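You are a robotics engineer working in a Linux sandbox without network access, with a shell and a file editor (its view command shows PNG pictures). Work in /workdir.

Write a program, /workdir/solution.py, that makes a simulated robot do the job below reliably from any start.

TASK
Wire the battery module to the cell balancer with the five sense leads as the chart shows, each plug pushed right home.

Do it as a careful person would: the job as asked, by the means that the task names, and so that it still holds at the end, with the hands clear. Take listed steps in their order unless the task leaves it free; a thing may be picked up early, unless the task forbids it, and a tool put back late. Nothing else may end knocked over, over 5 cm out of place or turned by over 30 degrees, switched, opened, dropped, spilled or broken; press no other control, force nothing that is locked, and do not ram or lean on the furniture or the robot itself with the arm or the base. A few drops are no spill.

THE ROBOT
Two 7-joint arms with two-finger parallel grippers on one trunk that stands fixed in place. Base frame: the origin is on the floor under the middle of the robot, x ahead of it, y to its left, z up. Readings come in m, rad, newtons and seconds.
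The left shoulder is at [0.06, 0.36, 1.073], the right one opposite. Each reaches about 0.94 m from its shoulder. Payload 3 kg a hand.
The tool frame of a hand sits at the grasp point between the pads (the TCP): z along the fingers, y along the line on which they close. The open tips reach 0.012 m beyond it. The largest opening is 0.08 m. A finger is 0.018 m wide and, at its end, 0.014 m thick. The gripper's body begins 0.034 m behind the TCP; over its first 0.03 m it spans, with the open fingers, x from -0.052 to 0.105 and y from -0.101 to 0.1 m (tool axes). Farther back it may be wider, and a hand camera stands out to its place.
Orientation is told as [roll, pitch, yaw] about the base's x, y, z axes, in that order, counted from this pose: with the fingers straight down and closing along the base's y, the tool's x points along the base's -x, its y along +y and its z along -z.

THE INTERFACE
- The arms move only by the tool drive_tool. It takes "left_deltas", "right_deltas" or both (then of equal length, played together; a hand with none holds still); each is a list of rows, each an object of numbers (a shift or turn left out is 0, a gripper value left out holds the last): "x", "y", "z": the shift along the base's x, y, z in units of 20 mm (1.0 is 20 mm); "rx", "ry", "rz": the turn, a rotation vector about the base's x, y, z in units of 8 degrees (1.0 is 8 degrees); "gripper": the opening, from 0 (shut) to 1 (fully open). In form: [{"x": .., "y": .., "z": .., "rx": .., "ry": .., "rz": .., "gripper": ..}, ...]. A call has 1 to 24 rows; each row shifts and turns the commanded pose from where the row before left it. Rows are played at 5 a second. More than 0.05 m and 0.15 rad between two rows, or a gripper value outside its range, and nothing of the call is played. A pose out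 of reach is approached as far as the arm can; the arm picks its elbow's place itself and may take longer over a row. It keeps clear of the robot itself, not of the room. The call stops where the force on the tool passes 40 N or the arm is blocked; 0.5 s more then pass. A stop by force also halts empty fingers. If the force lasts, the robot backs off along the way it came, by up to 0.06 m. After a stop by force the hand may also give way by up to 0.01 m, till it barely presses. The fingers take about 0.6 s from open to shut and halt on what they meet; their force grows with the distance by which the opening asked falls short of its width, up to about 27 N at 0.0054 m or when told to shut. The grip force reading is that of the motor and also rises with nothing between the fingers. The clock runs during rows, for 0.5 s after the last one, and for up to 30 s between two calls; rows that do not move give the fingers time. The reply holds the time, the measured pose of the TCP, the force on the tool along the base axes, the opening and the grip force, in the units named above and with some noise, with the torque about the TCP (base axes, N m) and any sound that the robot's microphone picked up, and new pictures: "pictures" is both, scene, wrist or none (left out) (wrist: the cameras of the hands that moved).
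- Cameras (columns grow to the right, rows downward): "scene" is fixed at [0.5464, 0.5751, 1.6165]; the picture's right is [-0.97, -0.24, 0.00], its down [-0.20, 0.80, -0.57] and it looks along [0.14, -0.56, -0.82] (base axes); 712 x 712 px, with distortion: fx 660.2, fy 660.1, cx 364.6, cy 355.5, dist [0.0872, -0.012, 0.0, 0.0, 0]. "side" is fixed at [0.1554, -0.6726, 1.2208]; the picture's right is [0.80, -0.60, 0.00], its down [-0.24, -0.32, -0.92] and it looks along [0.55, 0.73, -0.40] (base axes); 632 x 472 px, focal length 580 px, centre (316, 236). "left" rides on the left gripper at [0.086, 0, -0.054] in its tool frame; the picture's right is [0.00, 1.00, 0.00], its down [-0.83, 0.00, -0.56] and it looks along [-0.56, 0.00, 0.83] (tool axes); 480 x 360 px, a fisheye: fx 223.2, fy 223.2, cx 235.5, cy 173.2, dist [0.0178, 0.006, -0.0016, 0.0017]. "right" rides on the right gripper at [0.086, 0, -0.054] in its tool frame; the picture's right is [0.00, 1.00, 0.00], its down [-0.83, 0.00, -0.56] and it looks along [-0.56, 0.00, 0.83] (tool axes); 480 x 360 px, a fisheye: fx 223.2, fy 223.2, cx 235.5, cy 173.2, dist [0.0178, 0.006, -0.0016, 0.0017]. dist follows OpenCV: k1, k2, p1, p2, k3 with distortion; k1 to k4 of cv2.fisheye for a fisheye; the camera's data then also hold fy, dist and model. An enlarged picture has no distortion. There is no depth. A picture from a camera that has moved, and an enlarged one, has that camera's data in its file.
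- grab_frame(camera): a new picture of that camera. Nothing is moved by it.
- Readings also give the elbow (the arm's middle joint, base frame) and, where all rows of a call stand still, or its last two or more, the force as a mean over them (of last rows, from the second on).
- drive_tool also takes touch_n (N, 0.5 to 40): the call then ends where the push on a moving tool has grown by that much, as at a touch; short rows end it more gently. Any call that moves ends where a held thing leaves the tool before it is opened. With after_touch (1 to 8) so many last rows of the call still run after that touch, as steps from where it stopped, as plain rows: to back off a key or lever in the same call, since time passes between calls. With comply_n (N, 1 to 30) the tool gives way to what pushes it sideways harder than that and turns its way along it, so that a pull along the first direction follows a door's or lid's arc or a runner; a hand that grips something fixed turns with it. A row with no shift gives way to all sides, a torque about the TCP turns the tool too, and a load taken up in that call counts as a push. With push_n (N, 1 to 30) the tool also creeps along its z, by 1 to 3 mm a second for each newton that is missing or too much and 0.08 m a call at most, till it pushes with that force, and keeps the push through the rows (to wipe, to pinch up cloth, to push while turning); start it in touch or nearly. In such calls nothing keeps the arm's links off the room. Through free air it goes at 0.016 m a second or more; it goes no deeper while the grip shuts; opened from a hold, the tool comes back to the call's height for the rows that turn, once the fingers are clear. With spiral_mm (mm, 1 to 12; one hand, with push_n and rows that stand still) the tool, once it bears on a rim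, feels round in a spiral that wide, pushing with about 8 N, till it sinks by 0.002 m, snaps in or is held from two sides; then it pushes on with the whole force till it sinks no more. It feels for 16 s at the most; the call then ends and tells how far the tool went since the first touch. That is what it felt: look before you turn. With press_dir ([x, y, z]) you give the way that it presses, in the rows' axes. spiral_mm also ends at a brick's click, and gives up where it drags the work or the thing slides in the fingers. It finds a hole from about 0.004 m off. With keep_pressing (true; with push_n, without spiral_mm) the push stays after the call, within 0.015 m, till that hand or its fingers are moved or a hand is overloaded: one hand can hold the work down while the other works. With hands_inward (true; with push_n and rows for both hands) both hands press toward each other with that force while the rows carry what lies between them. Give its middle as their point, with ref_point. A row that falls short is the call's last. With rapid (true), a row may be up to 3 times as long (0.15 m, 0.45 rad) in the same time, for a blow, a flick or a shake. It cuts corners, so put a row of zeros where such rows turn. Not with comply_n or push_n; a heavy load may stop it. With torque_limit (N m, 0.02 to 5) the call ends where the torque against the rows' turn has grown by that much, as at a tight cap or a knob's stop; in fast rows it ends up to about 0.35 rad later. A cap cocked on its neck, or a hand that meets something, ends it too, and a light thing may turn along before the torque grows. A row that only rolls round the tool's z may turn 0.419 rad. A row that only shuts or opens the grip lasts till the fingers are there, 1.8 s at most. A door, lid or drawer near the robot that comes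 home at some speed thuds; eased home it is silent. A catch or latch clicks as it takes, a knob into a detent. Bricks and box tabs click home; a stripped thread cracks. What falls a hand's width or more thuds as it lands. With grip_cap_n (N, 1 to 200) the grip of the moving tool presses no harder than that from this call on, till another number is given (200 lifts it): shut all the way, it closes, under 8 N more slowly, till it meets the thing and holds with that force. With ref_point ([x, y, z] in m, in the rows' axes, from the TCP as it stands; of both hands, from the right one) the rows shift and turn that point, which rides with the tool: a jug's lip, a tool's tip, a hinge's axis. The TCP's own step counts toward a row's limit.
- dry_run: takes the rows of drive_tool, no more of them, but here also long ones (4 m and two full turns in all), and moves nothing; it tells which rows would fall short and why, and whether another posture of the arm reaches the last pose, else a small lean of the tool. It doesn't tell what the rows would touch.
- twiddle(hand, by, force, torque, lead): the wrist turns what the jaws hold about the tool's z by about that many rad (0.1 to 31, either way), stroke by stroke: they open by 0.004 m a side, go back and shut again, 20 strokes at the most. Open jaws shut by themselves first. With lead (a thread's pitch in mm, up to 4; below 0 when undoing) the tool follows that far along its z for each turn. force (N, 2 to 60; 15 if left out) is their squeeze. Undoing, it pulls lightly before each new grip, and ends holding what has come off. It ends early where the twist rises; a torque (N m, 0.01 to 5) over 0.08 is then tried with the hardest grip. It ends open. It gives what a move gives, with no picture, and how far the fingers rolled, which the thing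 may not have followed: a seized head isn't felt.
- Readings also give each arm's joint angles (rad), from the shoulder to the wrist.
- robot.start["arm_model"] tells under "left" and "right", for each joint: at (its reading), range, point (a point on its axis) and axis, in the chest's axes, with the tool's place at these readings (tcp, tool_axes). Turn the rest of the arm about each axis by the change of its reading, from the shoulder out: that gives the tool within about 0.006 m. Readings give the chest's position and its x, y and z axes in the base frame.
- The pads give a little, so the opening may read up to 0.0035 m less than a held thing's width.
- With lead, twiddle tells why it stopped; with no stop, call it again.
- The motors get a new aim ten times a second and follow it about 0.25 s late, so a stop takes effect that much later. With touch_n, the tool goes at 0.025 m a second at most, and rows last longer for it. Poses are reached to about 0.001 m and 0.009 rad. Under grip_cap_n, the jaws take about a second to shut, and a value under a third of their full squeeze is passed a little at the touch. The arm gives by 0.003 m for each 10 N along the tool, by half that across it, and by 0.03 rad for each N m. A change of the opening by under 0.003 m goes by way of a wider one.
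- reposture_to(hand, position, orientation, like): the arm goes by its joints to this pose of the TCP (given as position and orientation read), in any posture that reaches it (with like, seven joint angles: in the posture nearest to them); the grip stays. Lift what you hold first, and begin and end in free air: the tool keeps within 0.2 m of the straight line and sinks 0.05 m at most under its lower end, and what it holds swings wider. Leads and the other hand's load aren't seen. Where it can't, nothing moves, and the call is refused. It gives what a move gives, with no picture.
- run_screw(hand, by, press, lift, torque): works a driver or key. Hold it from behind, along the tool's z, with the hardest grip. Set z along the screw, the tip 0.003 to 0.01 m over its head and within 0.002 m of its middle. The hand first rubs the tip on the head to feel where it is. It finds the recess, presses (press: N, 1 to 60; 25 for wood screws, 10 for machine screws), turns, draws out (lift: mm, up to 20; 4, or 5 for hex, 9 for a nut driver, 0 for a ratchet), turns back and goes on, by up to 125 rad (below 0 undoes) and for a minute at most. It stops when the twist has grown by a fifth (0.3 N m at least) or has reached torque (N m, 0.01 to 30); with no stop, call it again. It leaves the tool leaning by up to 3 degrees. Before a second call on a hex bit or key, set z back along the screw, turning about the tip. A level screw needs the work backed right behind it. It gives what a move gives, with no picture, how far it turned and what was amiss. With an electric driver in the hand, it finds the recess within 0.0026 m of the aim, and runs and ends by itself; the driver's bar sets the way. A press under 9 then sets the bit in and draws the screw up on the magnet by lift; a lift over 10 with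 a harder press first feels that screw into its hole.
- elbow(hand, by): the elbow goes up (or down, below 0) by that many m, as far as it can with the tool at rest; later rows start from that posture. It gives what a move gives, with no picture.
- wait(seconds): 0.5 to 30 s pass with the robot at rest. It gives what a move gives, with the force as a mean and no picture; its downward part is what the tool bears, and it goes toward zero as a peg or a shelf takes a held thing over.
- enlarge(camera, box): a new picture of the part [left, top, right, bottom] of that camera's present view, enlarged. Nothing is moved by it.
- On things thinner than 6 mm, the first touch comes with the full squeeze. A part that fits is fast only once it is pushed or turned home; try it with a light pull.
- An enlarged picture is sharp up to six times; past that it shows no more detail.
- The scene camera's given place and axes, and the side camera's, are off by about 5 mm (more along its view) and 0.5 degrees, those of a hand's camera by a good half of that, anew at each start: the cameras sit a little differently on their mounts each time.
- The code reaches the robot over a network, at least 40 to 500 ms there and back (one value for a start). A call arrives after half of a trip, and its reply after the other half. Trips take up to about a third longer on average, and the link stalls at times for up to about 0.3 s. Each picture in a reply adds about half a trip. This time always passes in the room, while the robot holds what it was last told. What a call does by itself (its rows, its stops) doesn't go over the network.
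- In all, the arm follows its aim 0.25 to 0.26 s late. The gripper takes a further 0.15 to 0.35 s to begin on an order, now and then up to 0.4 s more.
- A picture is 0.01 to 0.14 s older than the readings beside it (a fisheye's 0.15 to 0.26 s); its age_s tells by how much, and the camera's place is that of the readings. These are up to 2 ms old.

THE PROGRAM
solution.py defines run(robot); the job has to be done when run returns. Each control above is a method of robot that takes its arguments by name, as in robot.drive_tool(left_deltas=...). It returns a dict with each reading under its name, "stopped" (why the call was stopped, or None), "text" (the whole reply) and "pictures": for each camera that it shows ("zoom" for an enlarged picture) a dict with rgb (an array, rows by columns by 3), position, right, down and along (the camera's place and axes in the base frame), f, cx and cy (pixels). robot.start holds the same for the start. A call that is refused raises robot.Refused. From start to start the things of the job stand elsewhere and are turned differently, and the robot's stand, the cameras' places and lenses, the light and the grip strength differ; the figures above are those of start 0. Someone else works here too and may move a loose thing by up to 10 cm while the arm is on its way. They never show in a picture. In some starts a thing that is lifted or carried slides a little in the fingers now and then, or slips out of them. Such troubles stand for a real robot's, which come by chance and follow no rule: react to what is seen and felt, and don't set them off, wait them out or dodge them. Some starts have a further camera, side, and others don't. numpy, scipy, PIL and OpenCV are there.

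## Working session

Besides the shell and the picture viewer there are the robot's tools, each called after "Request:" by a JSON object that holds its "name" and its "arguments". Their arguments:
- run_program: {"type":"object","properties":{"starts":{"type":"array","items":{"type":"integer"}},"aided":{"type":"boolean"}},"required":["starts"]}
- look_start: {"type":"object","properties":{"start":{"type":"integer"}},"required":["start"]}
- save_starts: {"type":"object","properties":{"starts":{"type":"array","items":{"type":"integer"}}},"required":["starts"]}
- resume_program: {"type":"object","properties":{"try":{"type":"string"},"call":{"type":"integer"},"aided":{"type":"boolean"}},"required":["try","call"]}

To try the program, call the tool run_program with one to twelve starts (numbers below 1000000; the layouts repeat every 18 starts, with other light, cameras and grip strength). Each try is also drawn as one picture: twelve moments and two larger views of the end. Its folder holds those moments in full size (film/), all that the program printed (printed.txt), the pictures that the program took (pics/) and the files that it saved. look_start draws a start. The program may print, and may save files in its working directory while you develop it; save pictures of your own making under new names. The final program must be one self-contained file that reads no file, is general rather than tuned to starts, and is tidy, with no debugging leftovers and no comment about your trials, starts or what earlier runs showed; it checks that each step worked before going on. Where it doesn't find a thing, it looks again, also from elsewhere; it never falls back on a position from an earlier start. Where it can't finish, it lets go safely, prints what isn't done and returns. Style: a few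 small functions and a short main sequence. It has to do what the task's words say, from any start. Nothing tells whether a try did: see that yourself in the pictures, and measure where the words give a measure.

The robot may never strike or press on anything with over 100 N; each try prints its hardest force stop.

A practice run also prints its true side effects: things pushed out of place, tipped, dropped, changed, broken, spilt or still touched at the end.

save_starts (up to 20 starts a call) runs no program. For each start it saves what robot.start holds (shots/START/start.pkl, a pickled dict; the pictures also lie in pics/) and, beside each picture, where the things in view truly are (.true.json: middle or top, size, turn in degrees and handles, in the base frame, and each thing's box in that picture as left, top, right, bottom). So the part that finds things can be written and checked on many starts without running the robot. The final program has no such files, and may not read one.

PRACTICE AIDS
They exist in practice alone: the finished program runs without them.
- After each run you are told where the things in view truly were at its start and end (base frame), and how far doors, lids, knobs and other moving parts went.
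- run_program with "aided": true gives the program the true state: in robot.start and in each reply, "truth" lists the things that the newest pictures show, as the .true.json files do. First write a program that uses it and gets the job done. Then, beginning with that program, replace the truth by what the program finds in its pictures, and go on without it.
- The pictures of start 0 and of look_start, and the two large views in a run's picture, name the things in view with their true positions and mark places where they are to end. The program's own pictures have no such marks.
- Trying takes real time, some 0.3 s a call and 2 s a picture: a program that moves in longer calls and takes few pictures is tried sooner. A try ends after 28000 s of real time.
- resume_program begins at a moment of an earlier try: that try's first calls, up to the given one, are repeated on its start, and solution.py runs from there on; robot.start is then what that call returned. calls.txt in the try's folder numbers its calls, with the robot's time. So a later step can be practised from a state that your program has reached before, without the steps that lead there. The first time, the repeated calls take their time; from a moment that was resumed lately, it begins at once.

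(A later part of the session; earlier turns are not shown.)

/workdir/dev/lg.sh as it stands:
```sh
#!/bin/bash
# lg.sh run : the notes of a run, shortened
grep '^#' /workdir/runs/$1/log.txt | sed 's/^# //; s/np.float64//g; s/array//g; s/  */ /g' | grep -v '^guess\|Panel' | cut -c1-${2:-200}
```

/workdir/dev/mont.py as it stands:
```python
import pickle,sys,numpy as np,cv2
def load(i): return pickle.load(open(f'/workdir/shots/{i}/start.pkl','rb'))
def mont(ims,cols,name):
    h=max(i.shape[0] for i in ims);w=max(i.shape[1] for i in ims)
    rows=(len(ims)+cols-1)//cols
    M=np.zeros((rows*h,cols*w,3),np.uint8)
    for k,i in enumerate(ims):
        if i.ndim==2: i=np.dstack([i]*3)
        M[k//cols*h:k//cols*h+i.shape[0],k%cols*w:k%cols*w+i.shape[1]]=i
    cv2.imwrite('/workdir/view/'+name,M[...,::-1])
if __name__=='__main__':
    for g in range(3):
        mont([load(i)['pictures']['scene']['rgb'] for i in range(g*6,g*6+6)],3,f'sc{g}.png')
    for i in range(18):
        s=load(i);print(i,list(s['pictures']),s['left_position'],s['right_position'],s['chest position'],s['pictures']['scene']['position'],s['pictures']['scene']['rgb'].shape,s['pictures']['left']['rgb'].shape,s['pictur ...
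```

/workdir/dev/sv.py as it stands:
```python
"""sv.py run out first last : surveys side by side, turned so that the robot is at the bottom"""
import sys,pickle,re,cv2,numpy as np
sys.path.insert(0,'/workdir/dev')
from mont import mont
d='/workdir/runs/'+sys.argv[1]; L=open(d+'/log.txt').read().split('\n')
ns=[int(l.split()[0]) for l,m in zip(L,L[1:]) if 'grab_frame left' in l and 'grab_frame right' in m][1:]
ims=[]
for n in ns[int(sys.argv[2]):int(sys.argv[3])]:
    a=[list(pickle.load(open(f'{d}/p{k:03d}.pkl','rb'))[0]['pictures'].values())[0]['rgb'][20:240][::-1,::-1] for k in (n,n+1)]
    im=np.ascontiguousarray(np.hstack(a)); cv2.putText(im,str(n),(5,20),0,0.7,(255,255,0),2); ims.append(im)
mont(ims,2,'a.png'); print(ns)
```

Request:
{"name": "run_program", "arguments": {"starts": [72,74,75,76,77,78,80,81,82,83], "aided": true}}

```text
start 72: the program ran to its end; ended at 497 s after 270 calls; force stops 0; side effects: none; picture: runs/014_start72/film.png
truly, at the start (base frame, m): black sense lead middle [0.662, 0.113, 0.743]; black plug middle [0.657, 0.384, 0.747], turned -178.0 degrees; black plug middle [0.722, -0.145, 0.752], turned -148.0 degrees; white sense lead middle [0.569, -0.017, 0.742]; white plug middle [0.562, 0.255, 0.747], turned -179.0 degrees; white plug middle [0.575, -0.289, 0.747], turned -179.0 degrees; yellow sense lead middle [0.726, 0.069, 0.742]; yellow plug middle [0.731, 0.341, 0.747], turned 179.0 degrees; yellow plug middle [0.72, -0.203, 0.747], turned 179.0 degrees; blue sense lead middle [0.663, -0.123, 0.742]; blue plug middle [0.625, 0.146, 0.747], turned -172.0 degrees; blue plug middle [0.701, -0.392, 0.747], turned -172.0 degrees; red sense lead middle [0.674, -0.02, 0.743]; red plug middle [0.693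, 0.249, 0.747], turned 175.0 degrees; red plug middle [0.646, -0.288, 0.747], turned 175.0 degrees
truly, at the end (base frame, m): black sense lead middle [0.658, 0.082, 0.757]; black plug middle [0.76, 0.255, 0.79], turned 90.0 degrees; black plug middle [0.76, -0.045, 0.79], turned -90.0 degrees; white sense lead middle [0.637, 0.06, 0.761]; white plug middle [0.76, 0.215, 0.79], turned 90.0 degrees; white plug middle [0.76, -0.085, 0.79], turned -90.0 degrees; yellow sense lead middle [0.641, 0.039, 0.758]; yellow plug middle [0.76, 0.175, 0.79], turned 90.0 degrees; yellow plug middle [0.76, -0.125, 0.79], turned -90.0 degrees; blue sense lead middle [0.654, -0.043, 0.758]; blue plug middle [0.76, 0.135, 0.79], turned 90.0 degrees; blue plug middle [0.76, -0.165, 0.79], turned -90.0 degrees; red sense lead middle [0.649, -0.04, 0.76]; red plug middle [0.76, 0.095, 0.79], turned 90.0 degrees; red plug middle [0.76, -0.205, 0.79], turned -90.0 degrees
All five leads are plugged in.
{}

start 74: the program ran to its end; ended at 966 s after 449 calls; force stops 1, the hardest at 40 N; side effects: none; picture: runs/014_start74/film.png
truly, at the start (base frame, m): black sense lead middle [0.643, 0.286, 0.742]; black plug middle [0.627, 0.555, 0.747], turned 175.0 degrees; black plug middle [0.666, 0.017, 0.747], turned -176.0 degrees; white sense lead middle [0.651, 0.327, 0.743]; white plug middle [0.681, 0.597, 0.747], turned 170.0 degrees; white plug middle [0.593, 0.064, 0.749], turned 162.0 degrees; yellow sense lead middle [0.741, 0.315, 0.742]; yellow plug middle [0.77, 0.585, 0.747], turned 174.0 degrees; yellow plug middle [0.712, 0.044, 0.747], turned 174.0 degrees; blue sense lead middle [0.593, 0.229, 0.742]; blue plug middle [0.597, 0.499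, 0.747], turned -179.0 degrees; blue plug middle [0.601, -0.042, 0.747], turned 176.0 degrees; red sense lead middle [0.697, 0.215, 0.742]; red plug middle [0.708, 0.487, 0.747], turned 178.0 degrees; red plug middle [0.686, -0.056, 0.747], turned 178.0 degrees
truly, at the end (base frame, m): black sense lead middle [0.642, 0.292, 0.755]; black plug middle [0.76, 0.454, 0.79], turned 91.0 degrees; black plug middle [0.76, 0.155, 0.79], turned -90.0 degrees; white sense lead middle [0.566, 0.395, 0.671]; white plug middle [0.76, 0.415, 0.79], turned -96.0 degrees; white plug middle [0.513, 0.389, 0.434], turned 41.0 degrees; yellow sense lead middle [0.638, 0.214, 0.759]; yellow plug middle [0.76, 0.375, 0.79], turned 90.0 degrees; yellow plug middle [0.76, 0.075, 0.79], turned -90.0 degrees; blue sense lead middle [0.571, 0.384, 0.676]; blue plug middle [0.76, 0.335, 0.79], turned 90.0 degrees; blue plug middle [0.521, 0.402, 0.44], turned 66.0 degrees; red sense lead middle [0.645, 0.168, 0.762]; red plug middle [0.76, 0.295, 0.79], turned 90.0 degrees; red plug middle [0.76, -0.005, 0.79], turned -90.0 degrees
Not plugged right home: IN 1, IN 3
{('module', 0): 1, ('balancer', 4): 1}

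start 75: the program ran to its end; ended at 601 s after 273 calls; force stops 0; side effects: none; picture: runs/014_start75/film.png
truly, at the start (base frame, m): black sense lead middle [0.662, 0.159, 0.743]; black plug middle [0.684, 0.427, 0.747], turned 174.0 degrees; black plug middle [0.638, -0.108, 0.747], turned 176.0 degrees; white sense lead middle [0.615, 0.254, 0.742]; white plug middle [0.637, 0.525, 0.747], turned 175.0 degrees; white plug middle [0.592, -0.017, 0.747], turned 175.0 degrees; yellow sense lead middle [0.754, 0.092, 0.742]; yellow plug middle [0.74, 0.363, 0.747], turned -177.0 degrees; yellow plug middle [0.769, -0.18, 0.747], turned -177.0 degrees; blue sense lead middle [0.628, 0.085, 0.743]; blue plug middle [0.639, 0.355, 0.747], turned 178.0 degrees; blue plug middle [0.618, -0.186, 0.747], turned 172.0 degrees; red sense lead middle [0.633, -0.008, 0.742]; red plug middle [0.69, 0.257, 0.747], turned 170.0 degrees; red plug middle [0.576, -0.274, 0.747], turned 168.0 degrees; wiring chart middle [0.994, -0.177, 0.902], turned -115.0 degrees
truly, at the end (base frame, m): black sense lead middle [0.644, 0.186, 0.759]; black plug middle [0.76, 0.355, 0.79], turned 90.0 degrees; black plug middle [0.76, 0.055, 0.79], turned -90.0 degrees; white sense lead middle [0.637, 0.171, 0.761]; white plug middle [0.76, 0.315, 0.79], turned 90.0 degrees; white plug middle [0.76, 0.015, 0.79], turned 85.0 degrees; yellow sense lead middle [0.646, 0.101, 0.762]; yellow plug middle [0.76, 0.275, 0.79], turned 88.0 degrees; yellow plug middle [0.76, -0.025, 0.79], turned -35.0 degrees; blue sense lead middle [0.642, 0.081, 0.758]; blue plug middle [0.76, 0.235, 0.79], turned 90.0 degrees; blue plug middle [0.76, -0.065, 0.79], turned -90.0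 degrees; red sense lead middle [0.648, 0.042, 0.756]; red plug middle [0.76, 0.195, 0.79], turned 90.0 degrees; red plug middle [0.76, -0.105, 0.79], turned -90.0 degrees
All five leads are plugged in.
{('balancer', 3): 1}

start 76: the program ran to its end; ended at 1027 s after 551 calls; force stops 0; side effects: none; picture: runs/014_start76/film.png
truly, at the start (base frame, m): black sense lead middle [0.76, 0.265, 0.742]; black plug middle [0.772, 0.537, 0.747], turned 177.0 degrees; black plug middle [0.747, -0.006, 0.747], turned 177.0 degrees; white sense lead middle [0.628, 0.211, 0.742]; white plug middle [0.622, 0.483, 0.747], turned -179.0 degrees; white plug middle [0.635, -0.061, 0.747], turned -179.0 degrees; yellow sense lead middle [0.723, 0.188, 0.742]; yellow plug middle [0.726, 0.458, 0.747], turned -179.0 degrees; yellow plug middle [0.722, -0.082, 0.747], turned 176.0 degrees; blue sense lead middle [0.704, 0.001, 0.744]; blue plug middle [0.746, 0.266, 0.747], turned -178.0 degrees; blue plug middle [0.655, -0.265, 0.747], turned 171.0 degrees; red sense lead middle [0.696, 0.032, 0.742]; red plug middle [0.699, 0.3, 0.747], turned -178.0 degrees; red plug middle [0.701, -0.236, 0.747], turned 179.0 degrees
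truly, at the end (base frame, m): black sense lead middle [0.656, 0.297, 0.761]; black plug middle [0.76, 0.355, 0.79], turned -87.0 degrees; black plug middle [0.575, 0.111, 0.747], turned -32.0 degrees; white sense lead middle [0.65, 0.142, 0.757]; white plug middle [0.76, 0.315, 0.79], turned 90.0 degrees; white plug middle [0.76, 0.015, 0.79], turned -90.0 degrees; yellow sense lead middle [0.679, 0.158, 0.759]; yellow plug middle [0.76, 0.275, 0.79], turned 90.0 degrees; yellow plug middle [0.76, -0.025, 0.79], turned 94.0 degrees; blue sense lead middle [0.662, 0.058, 0.763]; blue plug middle [0.76, 0.235, 0.79], turned 83.0 degrees; blue plug middle [0.76, -0.065, 0.79], turned -94.0 degrees; red sense lead middle [0.651, 0.058, 0.757]; red plug middle [0.76, 0.195, 0.79], turned 90.0 degrees; red plug middle [0.76, -0.105, 0.79], turned -91.0 degrees
Not plugged right home: IN 0
{('balancer', 0): 4}

start 77: the program ran to its end; ended at 576 s after 298 calls; force stops 0; side effects: none; picture: runs/014_start77/film.png
truly, at the start (base frame, m): black sense lead middle [0.748, 0.225, 0.742]; black plug middle [0.753, 0.497, 0.747], turned 179.0 degrees; black plug middle [0.744, -0.047, 0.747], turned 179.0 degrees; white sense lead middle [0.651, 0.192, 0.742]; white plug middle [0.663, 0.464, 0.747], turned 177.0 degrees; white plug middle [0.657, -0.079, 0.747], turned -176.0 degrees; yellow sense lead middle [0.732, 0.143, 0.743]; yellow plug middle [0.74, 0.415, 0.747], turned 179.0 degrees; yellow plug middle [0.725, -0.128, 0.747], turned -174.0 degrees; blue sense lead middle [0.63, -0.004, 0.742]; blue plug middle [0.612, 0.267, 0.747], turned -176.0 degrees; blue plug middle [0.65, -0.275, 0.747], turned -176.0 degrees; red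 sense lead middle [0.729, -0.049, 0.742]; red plug middle [0.68, 0.218, 0.747], turned -169.0 degrees; red plug middle [0.78, -0.315, 0.747], turned -169.0 degrees
truly, at the end (base frame, m): black sense lead middle [0.65, 0.181, 0.757]; black plug middle [0.76, 0.305, 0.79], turned 90.0 degrees; black plug middle [0.76, 0.005, 0.79], turned -90.0 degrees; white sense lead middle [0.657, 0.148, 0.758]; white plug middle [0.76, 0.265, 0.79], turned 90.0 degrees; white plug middle [0.76, -0.035, 0.79], turned -90.0 degrees; yellow sense lead middle [0.637, 0.079, 0.761]; yellow plug middle [0.76, 0.225, 0.79], turned 90.0 degrees; yellow plug middle [0.76, -0.075, 0.79], turned -90.0 degrees; blue sense lead middle [0.644, 0.014, 0.758]; blue plug middle [0.76, 0.185, 0.79], turned 90.0 degrees; blue plug middle [0.76, -0.115, 0.79], turned -90.0 degrees; red sense lead middle [0.647, -0.03, 0.758]; red plug middle [0.76, 0.145, 0.79], turned 90.0 degrees; red plug middle [0.76, -0.155, 0.79], turned -90.0 degrees
All five leads are plugged in.
{}

start 78: the program ran to its end; ended at 832 s after 514 calls; force stops 0; side effects: none; picture: runs/014_start78/film.png
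truly, at the start (base frame, m): black sense lead middle [0.731, 0.115, 0.742]; black plug middle [0.741, 0.387, 0.747], turned 178.0 degrees; black plug middle [0.722, -0.157, 0.747], turned 178.0 degrees; white sense lead middle [0.622, 0.257, 0.742]; white plug middle [0.644, 0.528, 0.747], turned 175.0 degrees; white plug middle [0.599, -0.014, 0.747], turned 175.0 degrees; yellow sense lead middle [0.711, 0.231, 0.742]; yellow plug middle [0.71, 0.503, 0.747], turned -180.0 degrees; yellow plug middle [0.713, -0.041, 0.747], turned -180.0 degrees; blue sense lead middle [0.57, 0.068, 0.742]; blue plug middle [0.569, 0.34, 0.747], turned -180.0 degrees; blue plug middle [0.571, -0.204, 0.747], turned -180.0 degrees; red sense lead middle [0.662, 0.016, 0.742]; red plug middle [0.695, 0.286, 0.747], turned 173.0 degrees; red plug middle [0.629, -0.254, 0.747], turned 173.0 degrees
truly, at the end (base frame, m): black sense lead middle [0.659, -0.079, 0.743]; black plug middle [0.674, 0.19, 0.747], turned 175.0 degrees; black plug middle [0.65, -0.347, 0.748], turned 177.0 degrees; white sense lead middle [0.621, 0.257, 0.742]; white plug middle [0.644, 0.528, 0.747], turned 175.0 degrees; white plug middle [0.599, -0.014, 0.747], turned 175.0 degrees; yellow sense lead middle [0.574, 0.163, 0.744]; yellow plug middle [0.591, 0.431, 0.747], turned -179.0 degrees; yellow plug middle [0.631, -0.067, 0.751], turned -115.0 degrees; blue sense lead middle [0.57, 0.068, 0.742]; blue plug middle [0.569, 0.34, 0.747], turned -180.0 degrees; blue plug middle [0.571, -0.204, 0.747], turned -180.0 degrees; red sense lead middle [0.615, 0.035, 0.743]; red plug middle [0.651, 0.281, 0.747], turned 132.0 degrees; red plug middle [0.633, -0.231, 0.747], turned 176.0 degrees
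Not plugged right home: B0, B1, B2, B3, B4, IN 0, IN 1, IN 2, IN 3, IN 4
{}

start 80: the program ran to its end; ended at 562 s after 299 calls; force stops 0; side effects: none; picture: runs/014_start80/film.png
truly, at the start (base frame, m): black sense lead middle [0.71, 0.349, 0.743]; black plug middle [0.754, 0.617, 0.747], turned 170.0 degrees; black plug middle [0.663, 0.081, 0.747], turned 171.0 degrees; white sense lead middle [0.613, 0.298, 0.742]; white plug middle [0.642, 0.568, 0.747], turned 174.0 degrees; white plug middle [0.585, 0.028, 0.747], turned 174.0 degrees; yellow sense lead middle [0.751, 0.266, 0.742]; yellow plug middle [0.777, 0.537, 0.747], turned 172.0 degrees; yellow plug middle [0.727, -0.004, 0.747], turned 175.0 degrees; blue sense lead middle [0.623, 0.23, 0.743]; blue plug middle [0.602, 0.5, 0.747], turned -177.0 degrees; blue plug middle [0.642, -0.041, 0.747], turned -176.0 degrees; red sense lead middle [0.692, 0.216, 0.742]; red plug middle [0.697, 0.484, 0.747], turned 178.0 degrees; red plug middle [0.688, -0.052, 0.747], turned 179.0 degrees
truly, at the end (base frame, m): black sense lead middle [0.645, 0.322, 0.757]; black plug middle [0.76, 0.455, 0.79], turned 90.0 degrees; black plug middle [0.76, 0.155, 0.79], turned -90.0 degrees; white sense lead middle [0.643, 0.284, 0.761]; white plug middle [0.76, 0.415, 0.79], turned 90.0 degrees; white plug middle [0.76, 0.115, 0.79], turned -90.0 degrees; yellow sense lead middle [0.651, 0.199, 0.758]; yellow plug middle [0.76, 0.375, 0.79], turned 90.0 degrees; yellow plug middle [0.76, 0.075, 0.79], turned -90.0 degrees; blue sense lead middle [0.639, 0.189, 0.761]; blue plug middle [0.76, 0.335, 0.79], turned 90.0 degrees; blue plug middle [0.76, 0.035, 0.79], turned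 -90.0 degrees; red sense lead middle [0.645, 0.146, 0.76]; red plug middle [0.76, 0.295, 0.79], turned 90.0 degrees; red plug middle [0.76, -0.005, 0.79], turned -163.0 degrees
All five leads are plugged in.
{}

start 81: the program ran to its end; ended at 539 s after 289 calls; force stops 0; side effects: none; picture: runs/014_start81/film.png
truly, at the start (base frame, m): black sense lead middle [0.64, 0.174, 0.742]; black plug middle [0.642, 0.444, 0.747], turned 179.0 degrees; black plug middle [0.634, -0.096, 0.747], turned -175.0 degrees; white sense lead middle [0.603, 0.213, 0.742]; white plug middle [0.607, 0.485, 0.747], turned 179.0 degrees; white plug middle [0.599, -0.059, 0.747], turned 179.0 degrees; yellow sense lead middle [0.716, 0.207, 0.743]; yellow plug middle [0.708, 0.479, 0.747], turned -178.0 degrees; yellow plug middle [0.722, -0.065, 0.747], turned -179.0 degrees; blue sense lead middle [0.639, 0.028, 0.743]; blue plug middle [0.623, 0.293, 0.747], turned 166.0 degrees; blue plug middle [0.66, -0.242, 0.747], turned -176.0 degrees; red sense lead middle [0.712, 0.05, 0.742]; red plug middle [0.677, 0.32, 0.747], turned -173.0 degrees; red plug middle [0.747, -0.219, 0.747], turned -173.0 degrees
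truly, at the end (base frame, m): black sense lead middle [0.638, 0.202, 0.762]; black plug middle [0.76, 0.355, 0.79], turned 90.0 degrees; black plug middle [0.76, 0.055, 0.79], turned -90.0 degrees; white sense lead middle [0.639, 0.181, 0.762]; white plug middle [0.76, 0.315, 0.79], turned 90.0 degrees; white plug middle [0.76, 0.015, 0.79], turned -90.0 degrees; yellow sense lead middle [0.655, 0.156, 0.759]; yellow plug middle [0.76, 0.275, 0.79], turned 90.0 degrees; yellow plug middle [0.76, -0.025, 0.79], turned -135.0 degrees; blue sense lead middle [0.647, 0.061, 0.758]; blue plug middle [0.76, 0.235, 0.79], turned 90.0 degrees; blue plug middle [0.76, -0.065, 0.79], turned -90.0 degrees; red sense lead middle [0.642, 0.038, 0.758]; red plug middle [0.76, 0.195, 0.79], turned 90.0 degrees; red plug middle [0.76, -0.105, 0.79], turned -90.0 degrees
All five leads are plugged in.
{('balancer', 2): 1}

start 82: the program ran to its end; ended at 716 s after 405 calls; force stops 0; side effects: none; picture: runs/014_start82/film.png
truly, at the start (base frame, m): black sense lead middle [0.666, 0.211, 0.742]; black plug middle [0.661, 0.483, 0.747], turned -179.0 degrees; black plug middle [0.672, -0.061, 0.747], turned -179.0 degrees; white sense lead middle [0.598, 0.189, 0.742]; white plug middle [0.621, 0.46, 0.747], turned 175.0 degrees; white plug middle [0.574, -0.082, 0.747], turned 175.0 degrees; yellow sense lead middle [0.732, 0.183, 0.742]; yellow plug middle [0.741, 0.452, 0.747], turned -178.0 degrees; yellow plug middle [0.726, -0.087, 0.747], turned 178.0 degrees; blue sense lead middle [0.625, 0.105, 0.742]; blue plug middle [0.632, 0.377, 0.747], turned 178.0 degrees; blue plug middle [0.618, -0.167, 0.747], turned 178.0 degrees; red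 sense lead middle [0.704, -0.024, 0.743]; red plug middle [0.751, 0.235, 0.747], turned 153.0 degrees; red plug middle [0.691, -0.292, 0.747], turned 174.0 degrees
truly, at the end (base frame, m): black sense lead middle [0.641, 0.205, 0.757]; black plug middle [0.76, 0.355, 0.79], turned 90.0 degrees; black plug middle [0.76, 0.055, 0.79], turned -91.0 degrees; white sense lead middle [0.643, 0.179, 0.761]; white plug middle [0.76, 0.315, 0.79], turned 90.0 degrees; white plug middle [0.76, 0.015, 0.79], turned -90.0 degrees; yellow sense lead middle [0.664, 0.106, 0.756]; yellow plug middle [0.76, 0.275, 0.79], turned 90.0 degrees; yellow plug middle [0.76, -0.025, 0.79], turned -90.0 degrees; blue sense lead middle [0.651, 0.106, 0.761]; blue plug middle [0.76, 0.235, 0.79], turned 90.0 degrees; blue plug middle [0.76, -0.065, 0.79], turned -90.0 degrees; red sense lead middle [0.639, 0.042, 0.759]; red plug middle [0.76, 0.195, 0.79], turned 90.0 degrees; red plug middle [0.76, -0.105, 0.79], turned -90.0 degrees
All five leads are plugged in.
{('balancer', 0): 1}

start 83: the program ran to its end; ended at 536 s after 246 calls; force stops 0; side effects: none; picture: runs/014_start83/film.png
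truly, at the start (base frame, m): black sense lead middle [0.659, 0.222, 0.742]; black plug middle [0.666, 0.494, 0.747], turned 179.0 degrees; black plug middle [0.649, -0.049, 0.747], turned 176.0 degrees; white sense lead middle [0.593, 0.163, 0.742]; white plug middle [0.619, 0.432, 0.747], turned 175.0 degrees; white plug middle [0.57, -0.107, 0.747], turned 176.0 degrees; yellow sense lead middle [0.747, 0.089, 0.742]; yellow plug middle [0.738, 0.361, 0.747], turned -178.0 degrees; yellow plug middle [0.757, -0.183, 0.747], turned -178.0 degrees; blue sense lead middle [0.588, 0.018, 0.743]; blue plug middle [0.568, 0.281, 0.747], turned 165.0 degrees; blue plug middle [0.612, -0.25, 0.747], turned -173.0 degrees; red sense lead middle [0.674, 0.121, 0.742]; red plug middle [0.694, 0.393, 0.747], turned 175.0 degrees; red plug middle [0.65, -0.149, 0.747], turned 167.0 degrees
truly, at the end (base frame, m): black sense lead middle [0.651, 0.21, 0.755]; black plug middle [0.76, 0.355, 0.79], turned 90.0 degrees; black plug middle [0.76, 0.055, 0.79], turned -90.0 degrees; white sense lead middle [0.637, 0.161, 0.76]; white plug middle [0.76, 0.315, 0.79], turned 90.0 degrees; white plug middle [0.76, 0.015, 0.79], turned -90.0 degrees; yellow sense lead middle [0.651, 0.094, 0.766]; yellow plug middle [0.76, 0.275, 0.79], turned 89.0 degrees; yellow plug middle [0.76, -0.025, 0.79], turned -116.0 degrees; blue sense lead middle [0.65, 0.088, 0.759]; blue plug middle [0.76, 0.235, 0.79], turned -116.0 degrees; blue plug middle [0.76, -0.065, 0.79], turned -90.0 degrees; red sense lead middle [0.667, 0.083, 0.759]; red plug middle [0.76, 0.195, 0.79], turned 90.0 degrees; red plug middle [0.76, -0.105, 0.79], turned -90.0 degrees
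All five leads are plugged in.
{}
```

```bash
cd /workdir; F='^fit\|^true\|^truth\|^held\|^depth .*True\|^haul'; dev/lg.sh 014_start78 200 | grep -v "$F" | head -24; echo ======; dev/lg.sh 014_start74 200 | grep -v "$F" | sed "s/'//g"
```

```text
ends m0(34,-21,89)X b0(51,-260,-90)c m1(130,161,86)0 b1(173,-78,-93)0 m2(65,175,90)c b2(59,-63,-90)c m3(204,52,90)0 b3(200,-187,-89)0 m4(80,38,83)c b4(141,-197,-96)0
STEP ('module', 4) shift left (-52, 18, -0.004)
ends m0(34,-21,88)X b0(51,-260,-90)c m1(130,161,85)0 b1(173,-78,-93)0 m2(65,174,90)c b2(59,-63,-90)c m3(205,52,90)0 b3(200,-187,-89)0 m4(125,33,40)0 b4(138,-175,-94)0
STEP ('module', 2) shift left (0, -20, 0.004)
ends m0(33,-20,88)X b0(51,-260,-91)c m1(130,161,85)0 b1(173,-78,-94)0 m2(188,153,92)0 b2(59,-55,-85)c m3(204,52,90)0 b3(200,-187,-89)0 m4(125,33,40)0 b4(138,-175,-94)0
STEP ('balancer', 2) shift right (62, 18, -0.004)
ends m0(34,-21,87)X b0(50,-260,-94)c m1(130,161,85)0 b1(173,-78,-94)0 m2(183,104,91)0 b2(141,-92,-25)0 m3(204,52,90)0 b3(199,-188,-89)0 m4(125,34,41)0 b4(137,-175,-93)0
STEP ('balancer', 0) haul right (0, 18.0, -0.005)
ends m0(95,-170,88)-28 b0(119,-405,-94)c m1(130,161,85)0 b1(173,-78,-94)0 m2(183,104,91)0 b2(141,-92,-25)0 m3(204,52,90)0 b3(199,-188,-89)0 m4(125,34,40)0 b4(137,-175,-92)0
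STEP ('balancer', 0) shift right (0, 18.0, -0.005)
ends m0(95,-173,89)-28 b0(162,-404,-94)c m1(130,161,85)0 b1(173,-78,-94)0 m2(183,104,91)0 b2(141,-92,-25)0 m3(204,52,90)0 b3(199,-188,-89)0 m4(125,34,41)0 b4(137,-175,-94)0
STEP ('balancer', 0) shift right (0, 18.0, -0.005)
ends m0(95,-172,85)-15 b0(120,-405,-94)c m1(130,161,85)0 b1(173,-78,-94)0 m2(183,104,91)0 b2(141,-92,-25)0 m3(204,52,90)0 b3(200,-188,-89)0 m4(125,34,41)0 b4(137,-175,-93)0
STEP ('balancer', 0) shift right (0, 18.0, -0.005)
ends m0(95,-172,88)-28 b0(164,-404,-94)c m1(130,161,85)0 b1(173,-78,-94)0 m2(183,104,91)0 b2(141,-92,-25)0 m3(204,52,90)0 b3(199,-188,-89)0 m4(125,34,41)0 b4(137,-175,-94)0
STEP ('balancer', 0) shift right (0, 18.0, -0.005)
ends m0(95,-174,85)-15 b0(121,-405,-95)c m1(130,161,85)0 b1(173,-78,-94)0 m2(183,104,91)0 b2(141,-92,-25)0 m3(204,52,90)0 b3(200,-188,-89)0 m4(125,34,41)0 b4(137,-175,-93)0
STEP ('balancer', 0) shift right (0, 18.0, -0.005)
ends m0(94,-175,86)-15 b0(164,-403,-96)c m1(130,161,85)0 b1(173,-78,-94)0 m2(183,104,91)0 b2(141,-92,-25)0 m3(204,52,90)0 b3(199,-187,-89)0 m4(125,34,41)0 b4(137,-174,-93)0
STEP ('balancer', 0) shift right (0, 18.0, -0.005)
ends m0(95,-176,85)-15 b0(122,-409,-93)c m1(130,161,85)0 b1(173,-78,-94)0 m2(183,104,91)0 b2(141,-92,-25)0 m3(204,52,90)0 b3(199,-187,-89)0 m4(125,34,41)0 b4(137,-175,-93)0
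STEP ('balancer', 0) shift right (0, 18.0, -0.005)
ends m0(95,-177,86)-15 b0(162,-408,-94)c m1(130,161,85)0 b1(173,-77,-94)0 m2(183,104,91)0 b2(141,-92,-25)0 m3(204,53,90)0 b3(200,-188,-89)0 m4(125,34,42)0 b4(137,-175,-94)0
STEP ('balancer', 0) shift right (0, 18.0, -0.005)
======
ends m0(147,98,85)0 b0(107,-137,-83)0 m1(92,181,81)0 b1(178,-49,-107)0 m2(3,207,84)c b2(60,-28,-95)c m3(176,163,91)0 b3(171,-75,-94)0 m4(65,190,86)c b4(85,-50,-90)-28
STEP (module, 4) shift left (28, -32, 0.004)
ends m0(147,97,86)0 b0(107,-137,-84)0 m1(92,180,80)0 b1(178,-49,-107)0 m2(3,207,83)c b2(60,-28,-94)c m3(176,162,91)0 b3(170,-75,-94)0 m4(124,178,91)0 b4(85,-47,-91)c
STEP (balancer, 4) shift right (0, -20, 0.004)
ends m0(147,98,87)0 b0(107,-136,-86)0 m1(92,180,80)0 b1(178,-49,-107)0 m2(3,207,84)c b2(60,-28,-95)c m3(176,162,91)0 b3(170,-75,-94)0 m4(122,155,91)0 b4(128,-84,-90)0
STEP (balancer, 2) shift left (118, 18, 0.004)
ends m0(147,98,87)0 b0(107,-137,-85)0 m1(92,180,80)0 b1(178,-49,-107)c m2(8,174,88)c b2(133,-10,-158)c m3(176,162,91)0 b3(170,-75,-93)0 m4(123,155,92)0 b4(129,-84,-89)0
STEP (balancer, 1) shift left (-15, 0, 0.011)
ends m0(147,97,87)0 b0(107,-137,-85)0 m1(99,126,80)0 b1(180,-100,-85)0 m2(8,174,87)c b2(133,-10,-159)c m3(176,162,91)0 b3(169,-75,-97)0 m4(122,155,92)0 b4(129,-85,-89)0
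STEP (balancer, 2) shift left (180, 18, 0.004)
ends m0(147,98,86)0 b0(107,-137,-85)0 m1(99,126,80)0 b1(180,-100,-85)0 m2(8,175,86)c b2(150,11,-90)0 m3(176,162,91)0 b3(169,-75,-96)0 m4(122,155,92)0 b4(129,-85,-89)0
STEP (module, 2) shift left (0, -32, 0.004)
ends m0(148,98,89)0 b0(107,-137,-85)0 m1(99,126,80)0 b1(180,-101,-84)0 m2(164,244,92)0 b2(150,8,-92)0 m3(178,163,91)0/0.04 b3(169,-75,-96)0 m4(122,155,92)0 b4(129,-85,-89)0
STEP (module, 4) plug_in left (0, 18.0, -0.005)
ends m0(148,98,87)0 b0(107,-136,-85)0 m1(99,126,80)0 b1(180,-101,-84)0 m2(164,244,90)0 b2(149,8,-93)0 m3(178,163,92)0/0.04 b3(169,-75,-96)0 b4(129,-83,-92)0
STEP (balancer, 2) plug_in right (0, 18.0, -0.005)
ends m0(148,97,86)c b0(107,-137,-85)c m1(99,126,80)0 b1(180,-101,-84)0 m2(170,168,90)c m3(178,163,93)0/0.05 b3(169,-75,-96)0 b4(128,-53,-89)0
STEP (module, 2) shift left (-62, 18, -0.004)
ends m0(112,87,57)c b0(107,-137,-85)c m1(94,126,75)X b1(180,-101,-84)0 m2(119,84,20)0 m3(176,162,91)0 b3(169,-75,-96)0 b4(128,-53,-89)0
STEP (module, 0) shift left (-62, 18, -0.004)
TROUBLE the plug is not in the fingers as it should be
ends m0(111,92,56)X b0(107,-137,-86)c m1(93,126,75)X b1(180,-101,-84)0 m2(119,84,21)0 m3(176,162,91)0 b3(169,-75,-96)0 b4(128,-54,-89)0
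STEP (balancer, 0) haul left (0, 0, 0.004)
ends m0(166,-37,85)0 b0(147,-271,-91)0 m1(93,117,68)-15 b1(180,-97,-87)0 m2(131,88,57)0 m3(176,162,90)0 b3(169,-75,-96)0 b4(151,75,-70)0
STEP (module, 2) plug_in left (0, 18.0, -0.005)
ends m0(167,-38,78)0 b0(147,-271,-91)0 m1(93,120,64)0 b1(180,-97,-86)0 m3(176,162,90)0 b3(169,-75,-95)0 b4(151,75,-70)0
STEP (balancer, 4) plug_in right (0, 18.0, -0.005)
TROUBLE the plug is no longer where it was
ends m0(166,-38,77)0 b0(147,-271,-91)0 m1(92,120,64)0 b1(181,-97,-87)0 m3(176,162,90)0 b3(169,-75,-96)X b4(151,75,-71)0
STEP (module, 3) haul left (0, 18.0, -0.005)
ends m0(166,-40,84)0 b0(148,-270,-88)0 m1(108,83,63)0 m3(199,215,17)0 b4(160,76,-47)0
STEP (balancer, 0) plug_in left (0, 18.0, -0.005)
ends m0(166,-38,84)0 m1(108,83,63)0 m3(199,215,17)0 b4(160,77,-46)0
STEP (balancer, 4) plug_in right (0, 18.0, -0.005)
ends m0(166,-37,76)0 m1(109,81,61)0 m3(199,215,17)0
STEP (module, 0) plug_in left (0, 18.0, -0.005)
ends m1(130,-29,28)0 m3(199,214,17)0
STEP (module, 1) plug_in left (0, 18.0, -0.005)
ends m3(199,215,17)0
STEP (module, 3) plug_in left (0, 18.0, -0.005)
ends
gaps module {0: -0.7, 1: -0.1, 2: -0.2, 3: -0.5, 4: -0.7}
gaps balancer {0: -0.7, 2: 0.3, 4: -0.3}
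```

```bash
cd /workdir && python3 dev/sv.py 014_start74 7 15; for s in 74 75 76 77 78 80 81 82 83; do python3 - <<E
import re
L=open('runs/014_start$s/log.txt').read().split('\n')
for i,l in enumerate(L):
    g=re.search(r'STEP.*\((-?\d+), (\d+), ',l)
    if g and abs((int(g[1])+90)%180-90)>35:
        ws=[re.search(r' w (\S+)',m)[1] for m in L[i:i+22] if ' w ' in m]
        print($s,l[7:],' '.join(ws[:12]))
E
done
```

```text
[25, 40, 56, 74, 94, 112, 128, 146, 165, 180, 184, 188, 202, 206, 210, 231, 249, 253, 257, 267, 271, 275, 294, 298, 302, 322, 326, 330, 348, 352, 356, 375, 379, 383, 402, 406, 410, 429, 433, 437]
74 ('balancer', 2) shift left (118, 18, 0.004) 0.0222 0.0498 0.0498 0.0498 0.0498 0.0498 0.011 0.0109 0.0109 0.0109 0.022 0.022
74 ('module', 2) shift left (-62, 18, -0.004) 0.05 0.05 0.05 0.05 0.0115 0.0115 0.0115 0.0115 0.0223 0.0223 0.0223 0.0223
74 ('module', 0) shift left (-62, 18, -0.004) 0.0502 0.0502 0.0502 0.0502 0.0502 0.0369 0.0477 0.0477 0.0477 0.022 0.0477 0.022
75 ('module', 4) shift left (-52, 18, -0.004) 0.0499 0.0499 0.0499 0.0499 0.0499 0.0112 0.0111 0.0111 0.0111 0.0222 0.0222 0.0222
76 ('module', 4) shift left (232, 18, 0.004) 0.0497 0.0497 0.0497 0.0497 0.0497 0.0113 0.0113 0.0113 0.0113 0.0224 0.0224 0.0224
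76 ('balancer', 2) shift right (118, 18, 0.004) 0.0506 0.0506 0.0506 0.0506 0.0506 0.0112 0.011 0.011 0.011 0.0221 0.0221 0.0221
76 ('module', 2) shift left (232, 18, 0.004) 0.0502 0.0502 0.0502 0.0502 0.0502 0.0297 0.0297 0.0297 0.0297 0.0406 0.0406 0.0406
76 ('balancer', 1) shift right (52, 18, -0.004) 0.05 0.05 0.05 0.05 0.05 0.0173 0.0172 0.0168 0.0168 0.0276 0.0276 0.0406
76 ('balancer', 1) shift right (52, 18, -0.004) 0.0497 0.0497 0.0497 0.0497 0.0497 0.0127 0.011 0.0109 0.0109 0.0217 0.0217 0.0406
77 ('balancer', 2) shift right (62, 26, -0.004) 0.0495 0.0495 0.0495 0.0495 0.0495 0.0491 0.03 0.03 0.03 0.0299 0.0408 0.0408
78 ('module', 4) shift left (-52, 18, -0.004) 0.05 0.05 0.05 0.05 0.05 0.0109 0.0109 0.0109 0.0109 0.022 0.022 0.022
78 ('balancer', 2) shift right (62, 18, -0.004) 0.05 0.05 0.05 0.05 0.05 0.0108 0.0108 0.0107 0.0107 0.0215 0.0215 0.0215
80 ('balancer', 4) shift right (52, 18, -0.004) 0.0502 0.0502 0.0502 0.0502 0.0499 0.031 0.031 0.031 0.031 0.0419 0.0419 0.0419
81 ('balancer', 2) shift right (52, 18, -0.004) 0.0506 0.0506 0.0506 0.0506 0.0503 0.0381 0.0481 0.0488 0.0488 0.0498
81 ('balancer', 2) shift right (52, 18, -0.004) 0.0498 0.0498 0.0498 0.0498 0.0491 0.0294 0.0291 0.0291 0.0291 0.0402 0.0402 0.0402
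82 ('balancer', 2) shift right (118, 18, 0.004) 0.0497 0.0497 0.0497 0.0497 0.011 0.011 0.011 0.011 0.0219 0.0219 0.0219 0.0219
82 ('module', 4) shift left (242, 18, 0.004) 0.0498 0.0498 0.0498 0.0498 0.011 0.011 0.011 0.011 0.0222 0.0222 0.0222 0.0232
82 ('module', 2) shift left (-52, 18, -0.004) 0.0499 0.0499 0.0499 0.0499 0.0499 0.0111 0.0111 0.0111 0.0111 0.022 0.022 0.022
```

View /workdir/view/a.png

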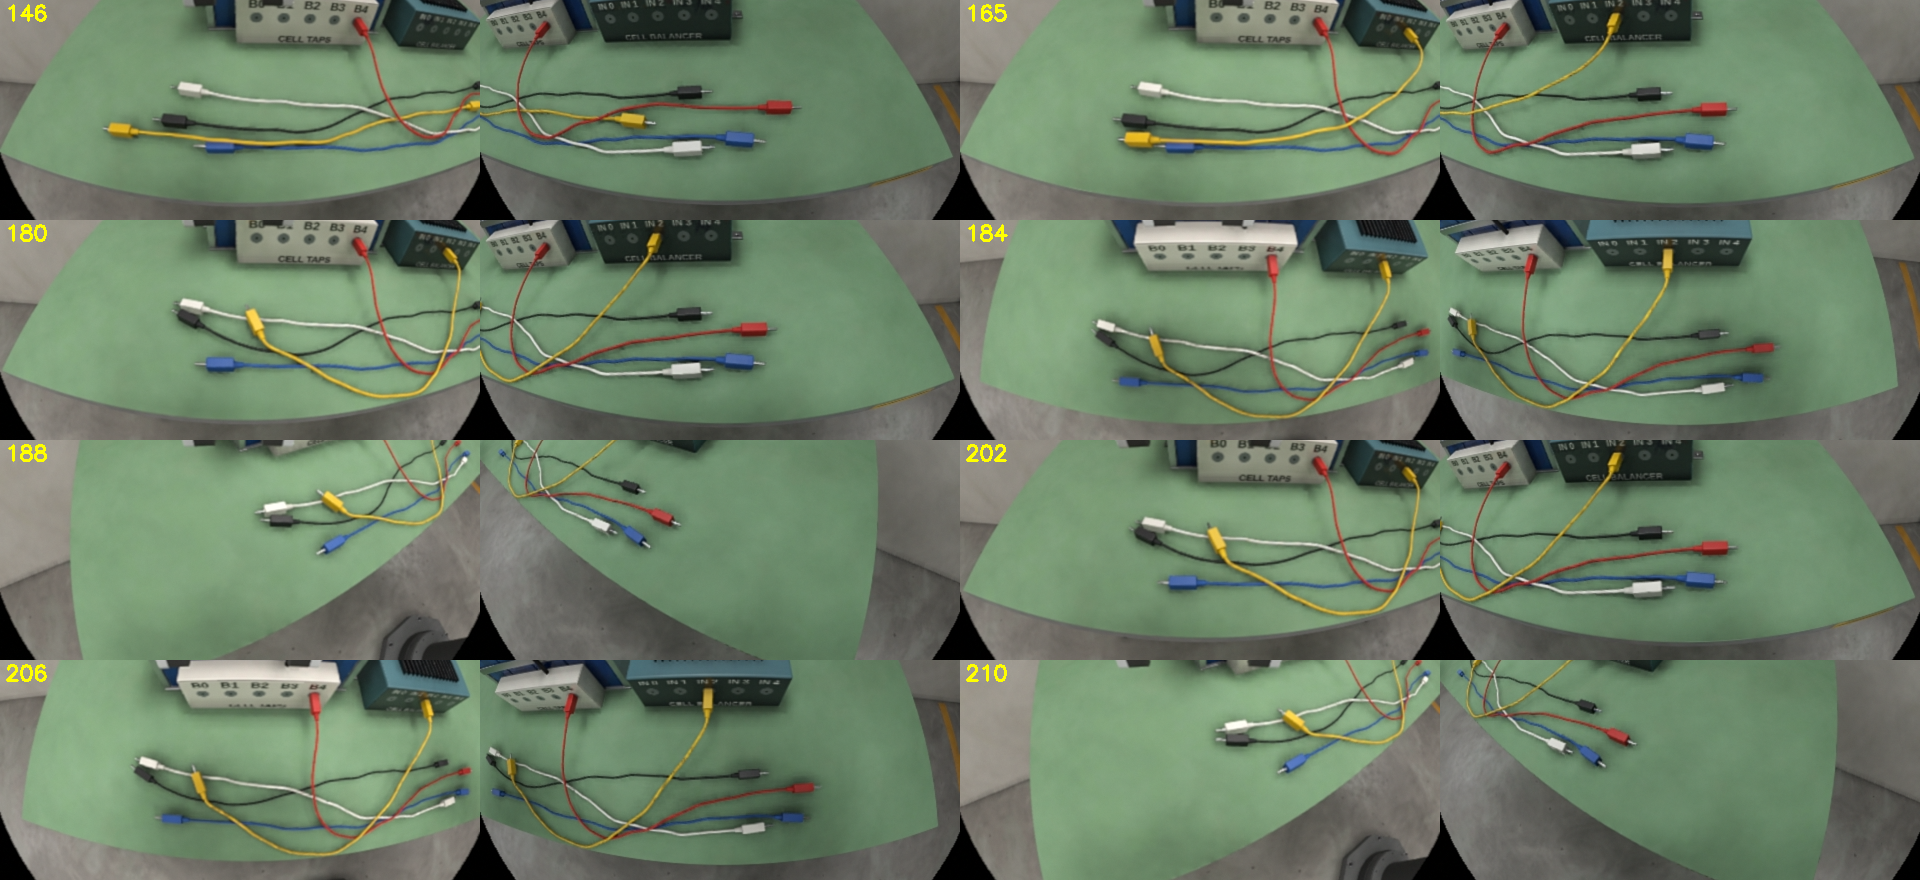

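```bash
cd /workdir && F='^fit\|^true\|^truth\|^held\|^depth .*True\|^haul'; dev/lg.sh 014_start76 200 | grep -v "$F" | sed "s/'//g" | awk 'NR<=20 || !/^ends/'; grep -B12 "TROUBLE" runs/014_start76/log.txt | sed 's/ q \[[^]]*\]//' | cut -c1-150 | tail -28;  for s in 75 82; do grep -B7 "TROUBLE" runs/014_start$s/log.txt | sed 's/ q \[[^]]*\]//' | cut -c1-150; done
```

```text
ends m0(3,179,87)-15 b0(24,-61,-88)X m1(152,166,92)0 b1(137,-74,-89)0 m2(48,181,89)c b2(50,-55,-92)c m3(27,27,91)X b3(115,-198,-98)0 m4(75,102,91)c b4(70,-129,-89)0
STEP (module, 4) shift left (232, 18, 0.004)
ends m0(3,179,87)-15 b0(24,-61,-90)X m1(151,167,91)0 b1(137,-74,-89)0 m2(48,183,90)c b2(50,-55,-94)c m3(18,29,90)X b3(115,-198,-98)0 m4(177,104,158)c b4(69,-89,-89)-15
STEP (module, 4) shift left (180, 18, 0.004)
ends m0(3,178,87)-15 b0(24,-62,-89)X m1(151,166,91)0 b1(137,-74,-89)0 m2(48,182,91)c b2(50,-55,-94)c m3(18,29,90)X b3(115,-198,-98)0 m4(125,142,93)0 b4(69,-86,-88)-15
STEP (balancer, 2) shift right (118, 18, 0.004)
ends m0(3,179,87)-15 b0(8,-42,84)X m1(151,167,92)0 b1(136,-74,-90)0 m2(46,114,92)c b2(166,-80,-160)c m3(22,32,71)X b3(115,-198,-98)0 m4(125,135,98)0 b4(68,-99,-92)0
STEP (balancer, 2) shift right (180, 18, 0.004)
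ends m0(3,181,87)-15 b0(8,170,-96)X m1(152,167,91)0 b1(137,-74,-90)0 m2(45,100,88)c b2(123,-123,-99)0 m3(23,31,72)X b3(116,-198,-98)0 m4(125,136,98)0 b4(69,-99,-93)0
STEP (module, 2) shift left (232, 18, 0.004)
ends m0(3,181,88)-15 b0(9,168,-98)X m1(152,166,91)0 b1(137,-75,-91)0 m2(168,110,94)0 b2(119,-108,-120)0 m3(22,32,71)X b3(115,-193,-98)0 m4(125,135,99)0 b4(69,-99,-93)0
STEP (balancer, 3) haul right (0, 18.0, -0.005)
ends m0(3,182,87)-15 b0(11,310,87)X m1(152,167,91)0 b1(137,-75,-90)c m2(160,43,95)0 b2(111,-43,-62)c m3(143,-81,53)0 b3(168,-303,-95)0 m4(125,135,98)0 b4(68,-99,-93)0
STEP (balancer, 1) shift right (52, 18, -0.004)
ends m0(3,182,87)-15 m1(150,129,91)0 b1(172,-88,-50)c m2(160,43,96)0 b2(145,-49,-38)c m3(174,-77,60)0/0.09 b3(176,-293,-60)0 m4(125,135,97)0 b4(69,-98,-93)0
STEP (balancer, 1) shift right (52, 18, -0.004)
ends m0(3,181,87)-15 m1(151,62,86)0 b1(113,-154,148)c/0.11 m2(173,42,95)0 b2(78,-116,-14)15 m3(180,-73,81)0 b3(175,-296,-44)0 m4(125,135,98)0 b4(69,-99,-94)0
STEP (module, 3) plug_in left (0, 18.0, -0.005)
ends m0(3,181,87)-15 b0(7,168,86)X/0.12 m1(151,62,87)0 b1(114,-152,-36)0 m2(134,21,157)c b2(103,-63,-55)0 b3(184,-167,-72)0 m4(124,134,100)0 b4(69,-99,-95)0
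STEP (module, 2) shift left (208, 18, 0.011)
STEP (module, 0) haul left (-15, 18.0, -0.005)
STEP (balancer, 0) shift left (0, 0, 0.011)
TROUBLE a lead lies over the plug
STEP (module, 4) plug_in left (0, 18.0, -0.005)
STEP (module, 0) haul left (0, 18.0, -0.005)
STEP (balancer, 0) shift left (15, 18.0, -0.005)
STEP (balancer, 0) shift left (0, 18.0, -0.005)
STEP (module, 1) plug_in left (0, 18.0, -0.005)
STEP (module, 2) plug_in left (0, 18.0, -0.005)
STEP (balancer, 0) shift left (0, 18.0, -0.005)
STEP (balancer, 2) plug_in right (28, 18.0, -0.005)
STEP (module, 0) plug_in left (0, 18.0, -0.005)
STEP (balancer, 3) plug_in right (0, 18.0, -0.005)
STEP (balancer, 1) plug_in right (15, 18.0, -0.005)
STEP (balancer, 4) plug_in right (0, 18.0, -0.005)
STEP (balancer, 0) plug_in right (0, 18.0, -0.005)
TROUBLE the right hand did not reach its place (None)
STEP (balancer, 0) plug_in right (15, 18.0, -0.005)
TROUBLE the right hand did not reach its place (None)
STEP (balancer, 0) plug_in right (0, 18.0, -0.005)
TROUBLE the right hand did not reach its place (None)
gaps module {0: -0.6, 1: -0.1, 2: 0.2, 3: 0.2, 4: -0.6}
gaps balancer {1: 0.6, 2: 0.2, 3: -0.1, 4: -0.4}
# STEP ('balancer', 0) plug_in right (0, 18.0, -0.005)
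514 955.2 drive l 3 [0.5933, 0.5083, 0.9292] [-0.1, -10.1, 0.6] F [0.3, -0.6, 0.6] w 0.024
515 959.2 drive r 19 [0.5402, 0.1093, 0.8771] [0.0, -9.7, -107.0] F [0.6, -1.0, -0.5] w 0.0221
# TROUBLE the right hand did not reach its place (None)
516 960.4 drive r 1 [0.5402, 0.1079, 0.8773] [0.0, -9.7, -107.0] F [0.0, 0.0, 1.1] w 0.0333
517 961.4 drive r 2 [0.5416, 0.1075, 0.9285] [0.0, -9.7, -107.0] F [0.8, 0.5, 0.1] w 0.0333
518 962.7 drive r 3 [0.5419, 0.015, 0.9286] [-0.1, -9.5, -106.9] F [-0.1, 0.2, -1.0] w 0.0333
519 964.5 drive l 5 [0.5928, 0.3731, 0.9312] [-0.1, -10.3, 0.3] F [-0.6, 0.1, 0.6] w 0.024
520 968.3 drive r 16 [0.5941, -0.1239, 0.9297] [0.1, -10.2, -0.1] F [0.7, 0.5, 0.1] w 0.0333
521 grab_frame left None
522 grab_frame right None
# ends b0(197,55,-125)15
# STEP ('balancer', 0) plug_in right (15, 18.0, -0.005)
523 972.1 drive l 3 [0.5949, 0.4965, 0.9304] [-0.2, -10.3, 0.6] F [0.6, -0.2, 0.0] w 0.024
524 975.7 drive r 17 [0.5253, 0.1253, 0.8706] [0.1, -10.0, -105.4] F [0.7, 0.3, -0.7] w 0.029
# TROUBLE the right hand did not reach its place (None)
525 977.0 drive r 1 [0.5253, 0.1252, 0.8707] [0.0, -9.9, -105.3] F [-0.4, 0.1, -1.4] w 0.0403
526 978.0 drive r 2 [0.5246, 0.1243, 0.9216] [0.1, -9.9, -105.3] F [0.8, -0.9, 0.9] w 0.0403
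527 979.3 drive r 3 [0.524, 0.0144, 0.9227] [0.0, -9.7, -105.2] F [-0.8, -0.4, -1.0] w 0.0403
528 980.9 drive l 5 [0.5939, 0.3729, 0.93] [0.1, -9.9, 0.3] F [-0.8, 1.0, -0.1] w 0.024
529 984.6 drive r 15 [0.5944, -0.1256, 0.9303] [0.0, -10.3, 0.3] F [-0.6, 0.3, -0.8] w 0.0403
530 grab_frame left None
531 grab_frame right None
# ends b0(196,55,-125)0
# STEP ('balancer', 0) plug_in right (0, 18.0, -0.005)
532 989.0 drive l 4 [0.5934, 0.5107, 0.9285] [-0.2, -9.8, 0.6] F [0.2, -0.6, 0.3] w 0.024
533 992.9 drive r 19 [0.5375, 0.1112, 0.8748] [0.1, -9.9, -107.0] F [0.0, -0.7, 0.0] w 0.0222
# TROUBLE the right hand did not reach its place (None)
118 enlarge right [158, 72, 320, 233]
# fit blue[ 618.6 -182.8  747.4] y-89.7 p-0.8 r1 c0.00 m0.10
# guess blue[ 618.4 -183.7  746.6] y-89.2 p-0.1 r2 c0.00 m0.11
# true [([0.617, -0.185, 0.747], 180.0, 90)]
119 246.9 drive r 3 [0.6177, -0.1876, 0.7749] [-0.1, 0.7, -89.6] F [-0.4, 0.0, -0.2] w 0.0221
120 248.2 drive r 2 [0.6183, -0.1878, 0.7745] [0.0, 1.2, -89.6] F [-0.4, -0.2, 0.1] w 0.0221
121 250.0 drive r 1 [0.6195, -0.1881, 0.7642] [0.1, 1.2, -89.6] F [-0.1, -0.7, 0.8] w 0.0221 stopped in row 1 (right hand): the force on the tool chan
# TROUBLE something lies under the fingers
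282 494.1 drive r 18 [0.6099, -0.0507, 0.8699] [-0.1, 50.1, -100.7] F [-0.2, 0.1, 0.4] w 0.0287
283 enlarge right [238, 187, 352, 301]
284 496.3 drive r 6 [0.6684, -0.062, 0.8397] [-0.2, 42.2, -100.6] F [-0.1, -0.4, 0.2] w 0.0287
285 enlarge right [169, 164, 306, 301]
# fit black[669.3 -59.3 747.4] y-86.3 p2.0 r-0 c0.06 m0.22
# guess black[669.  -59.5 747.7] y-85.6 p0.1 r1 c0.02 m0.15
# true [([0.671, -0.06, 0.747], -177.0, 90)]
# TROUBLE a lead lies over the plug
```

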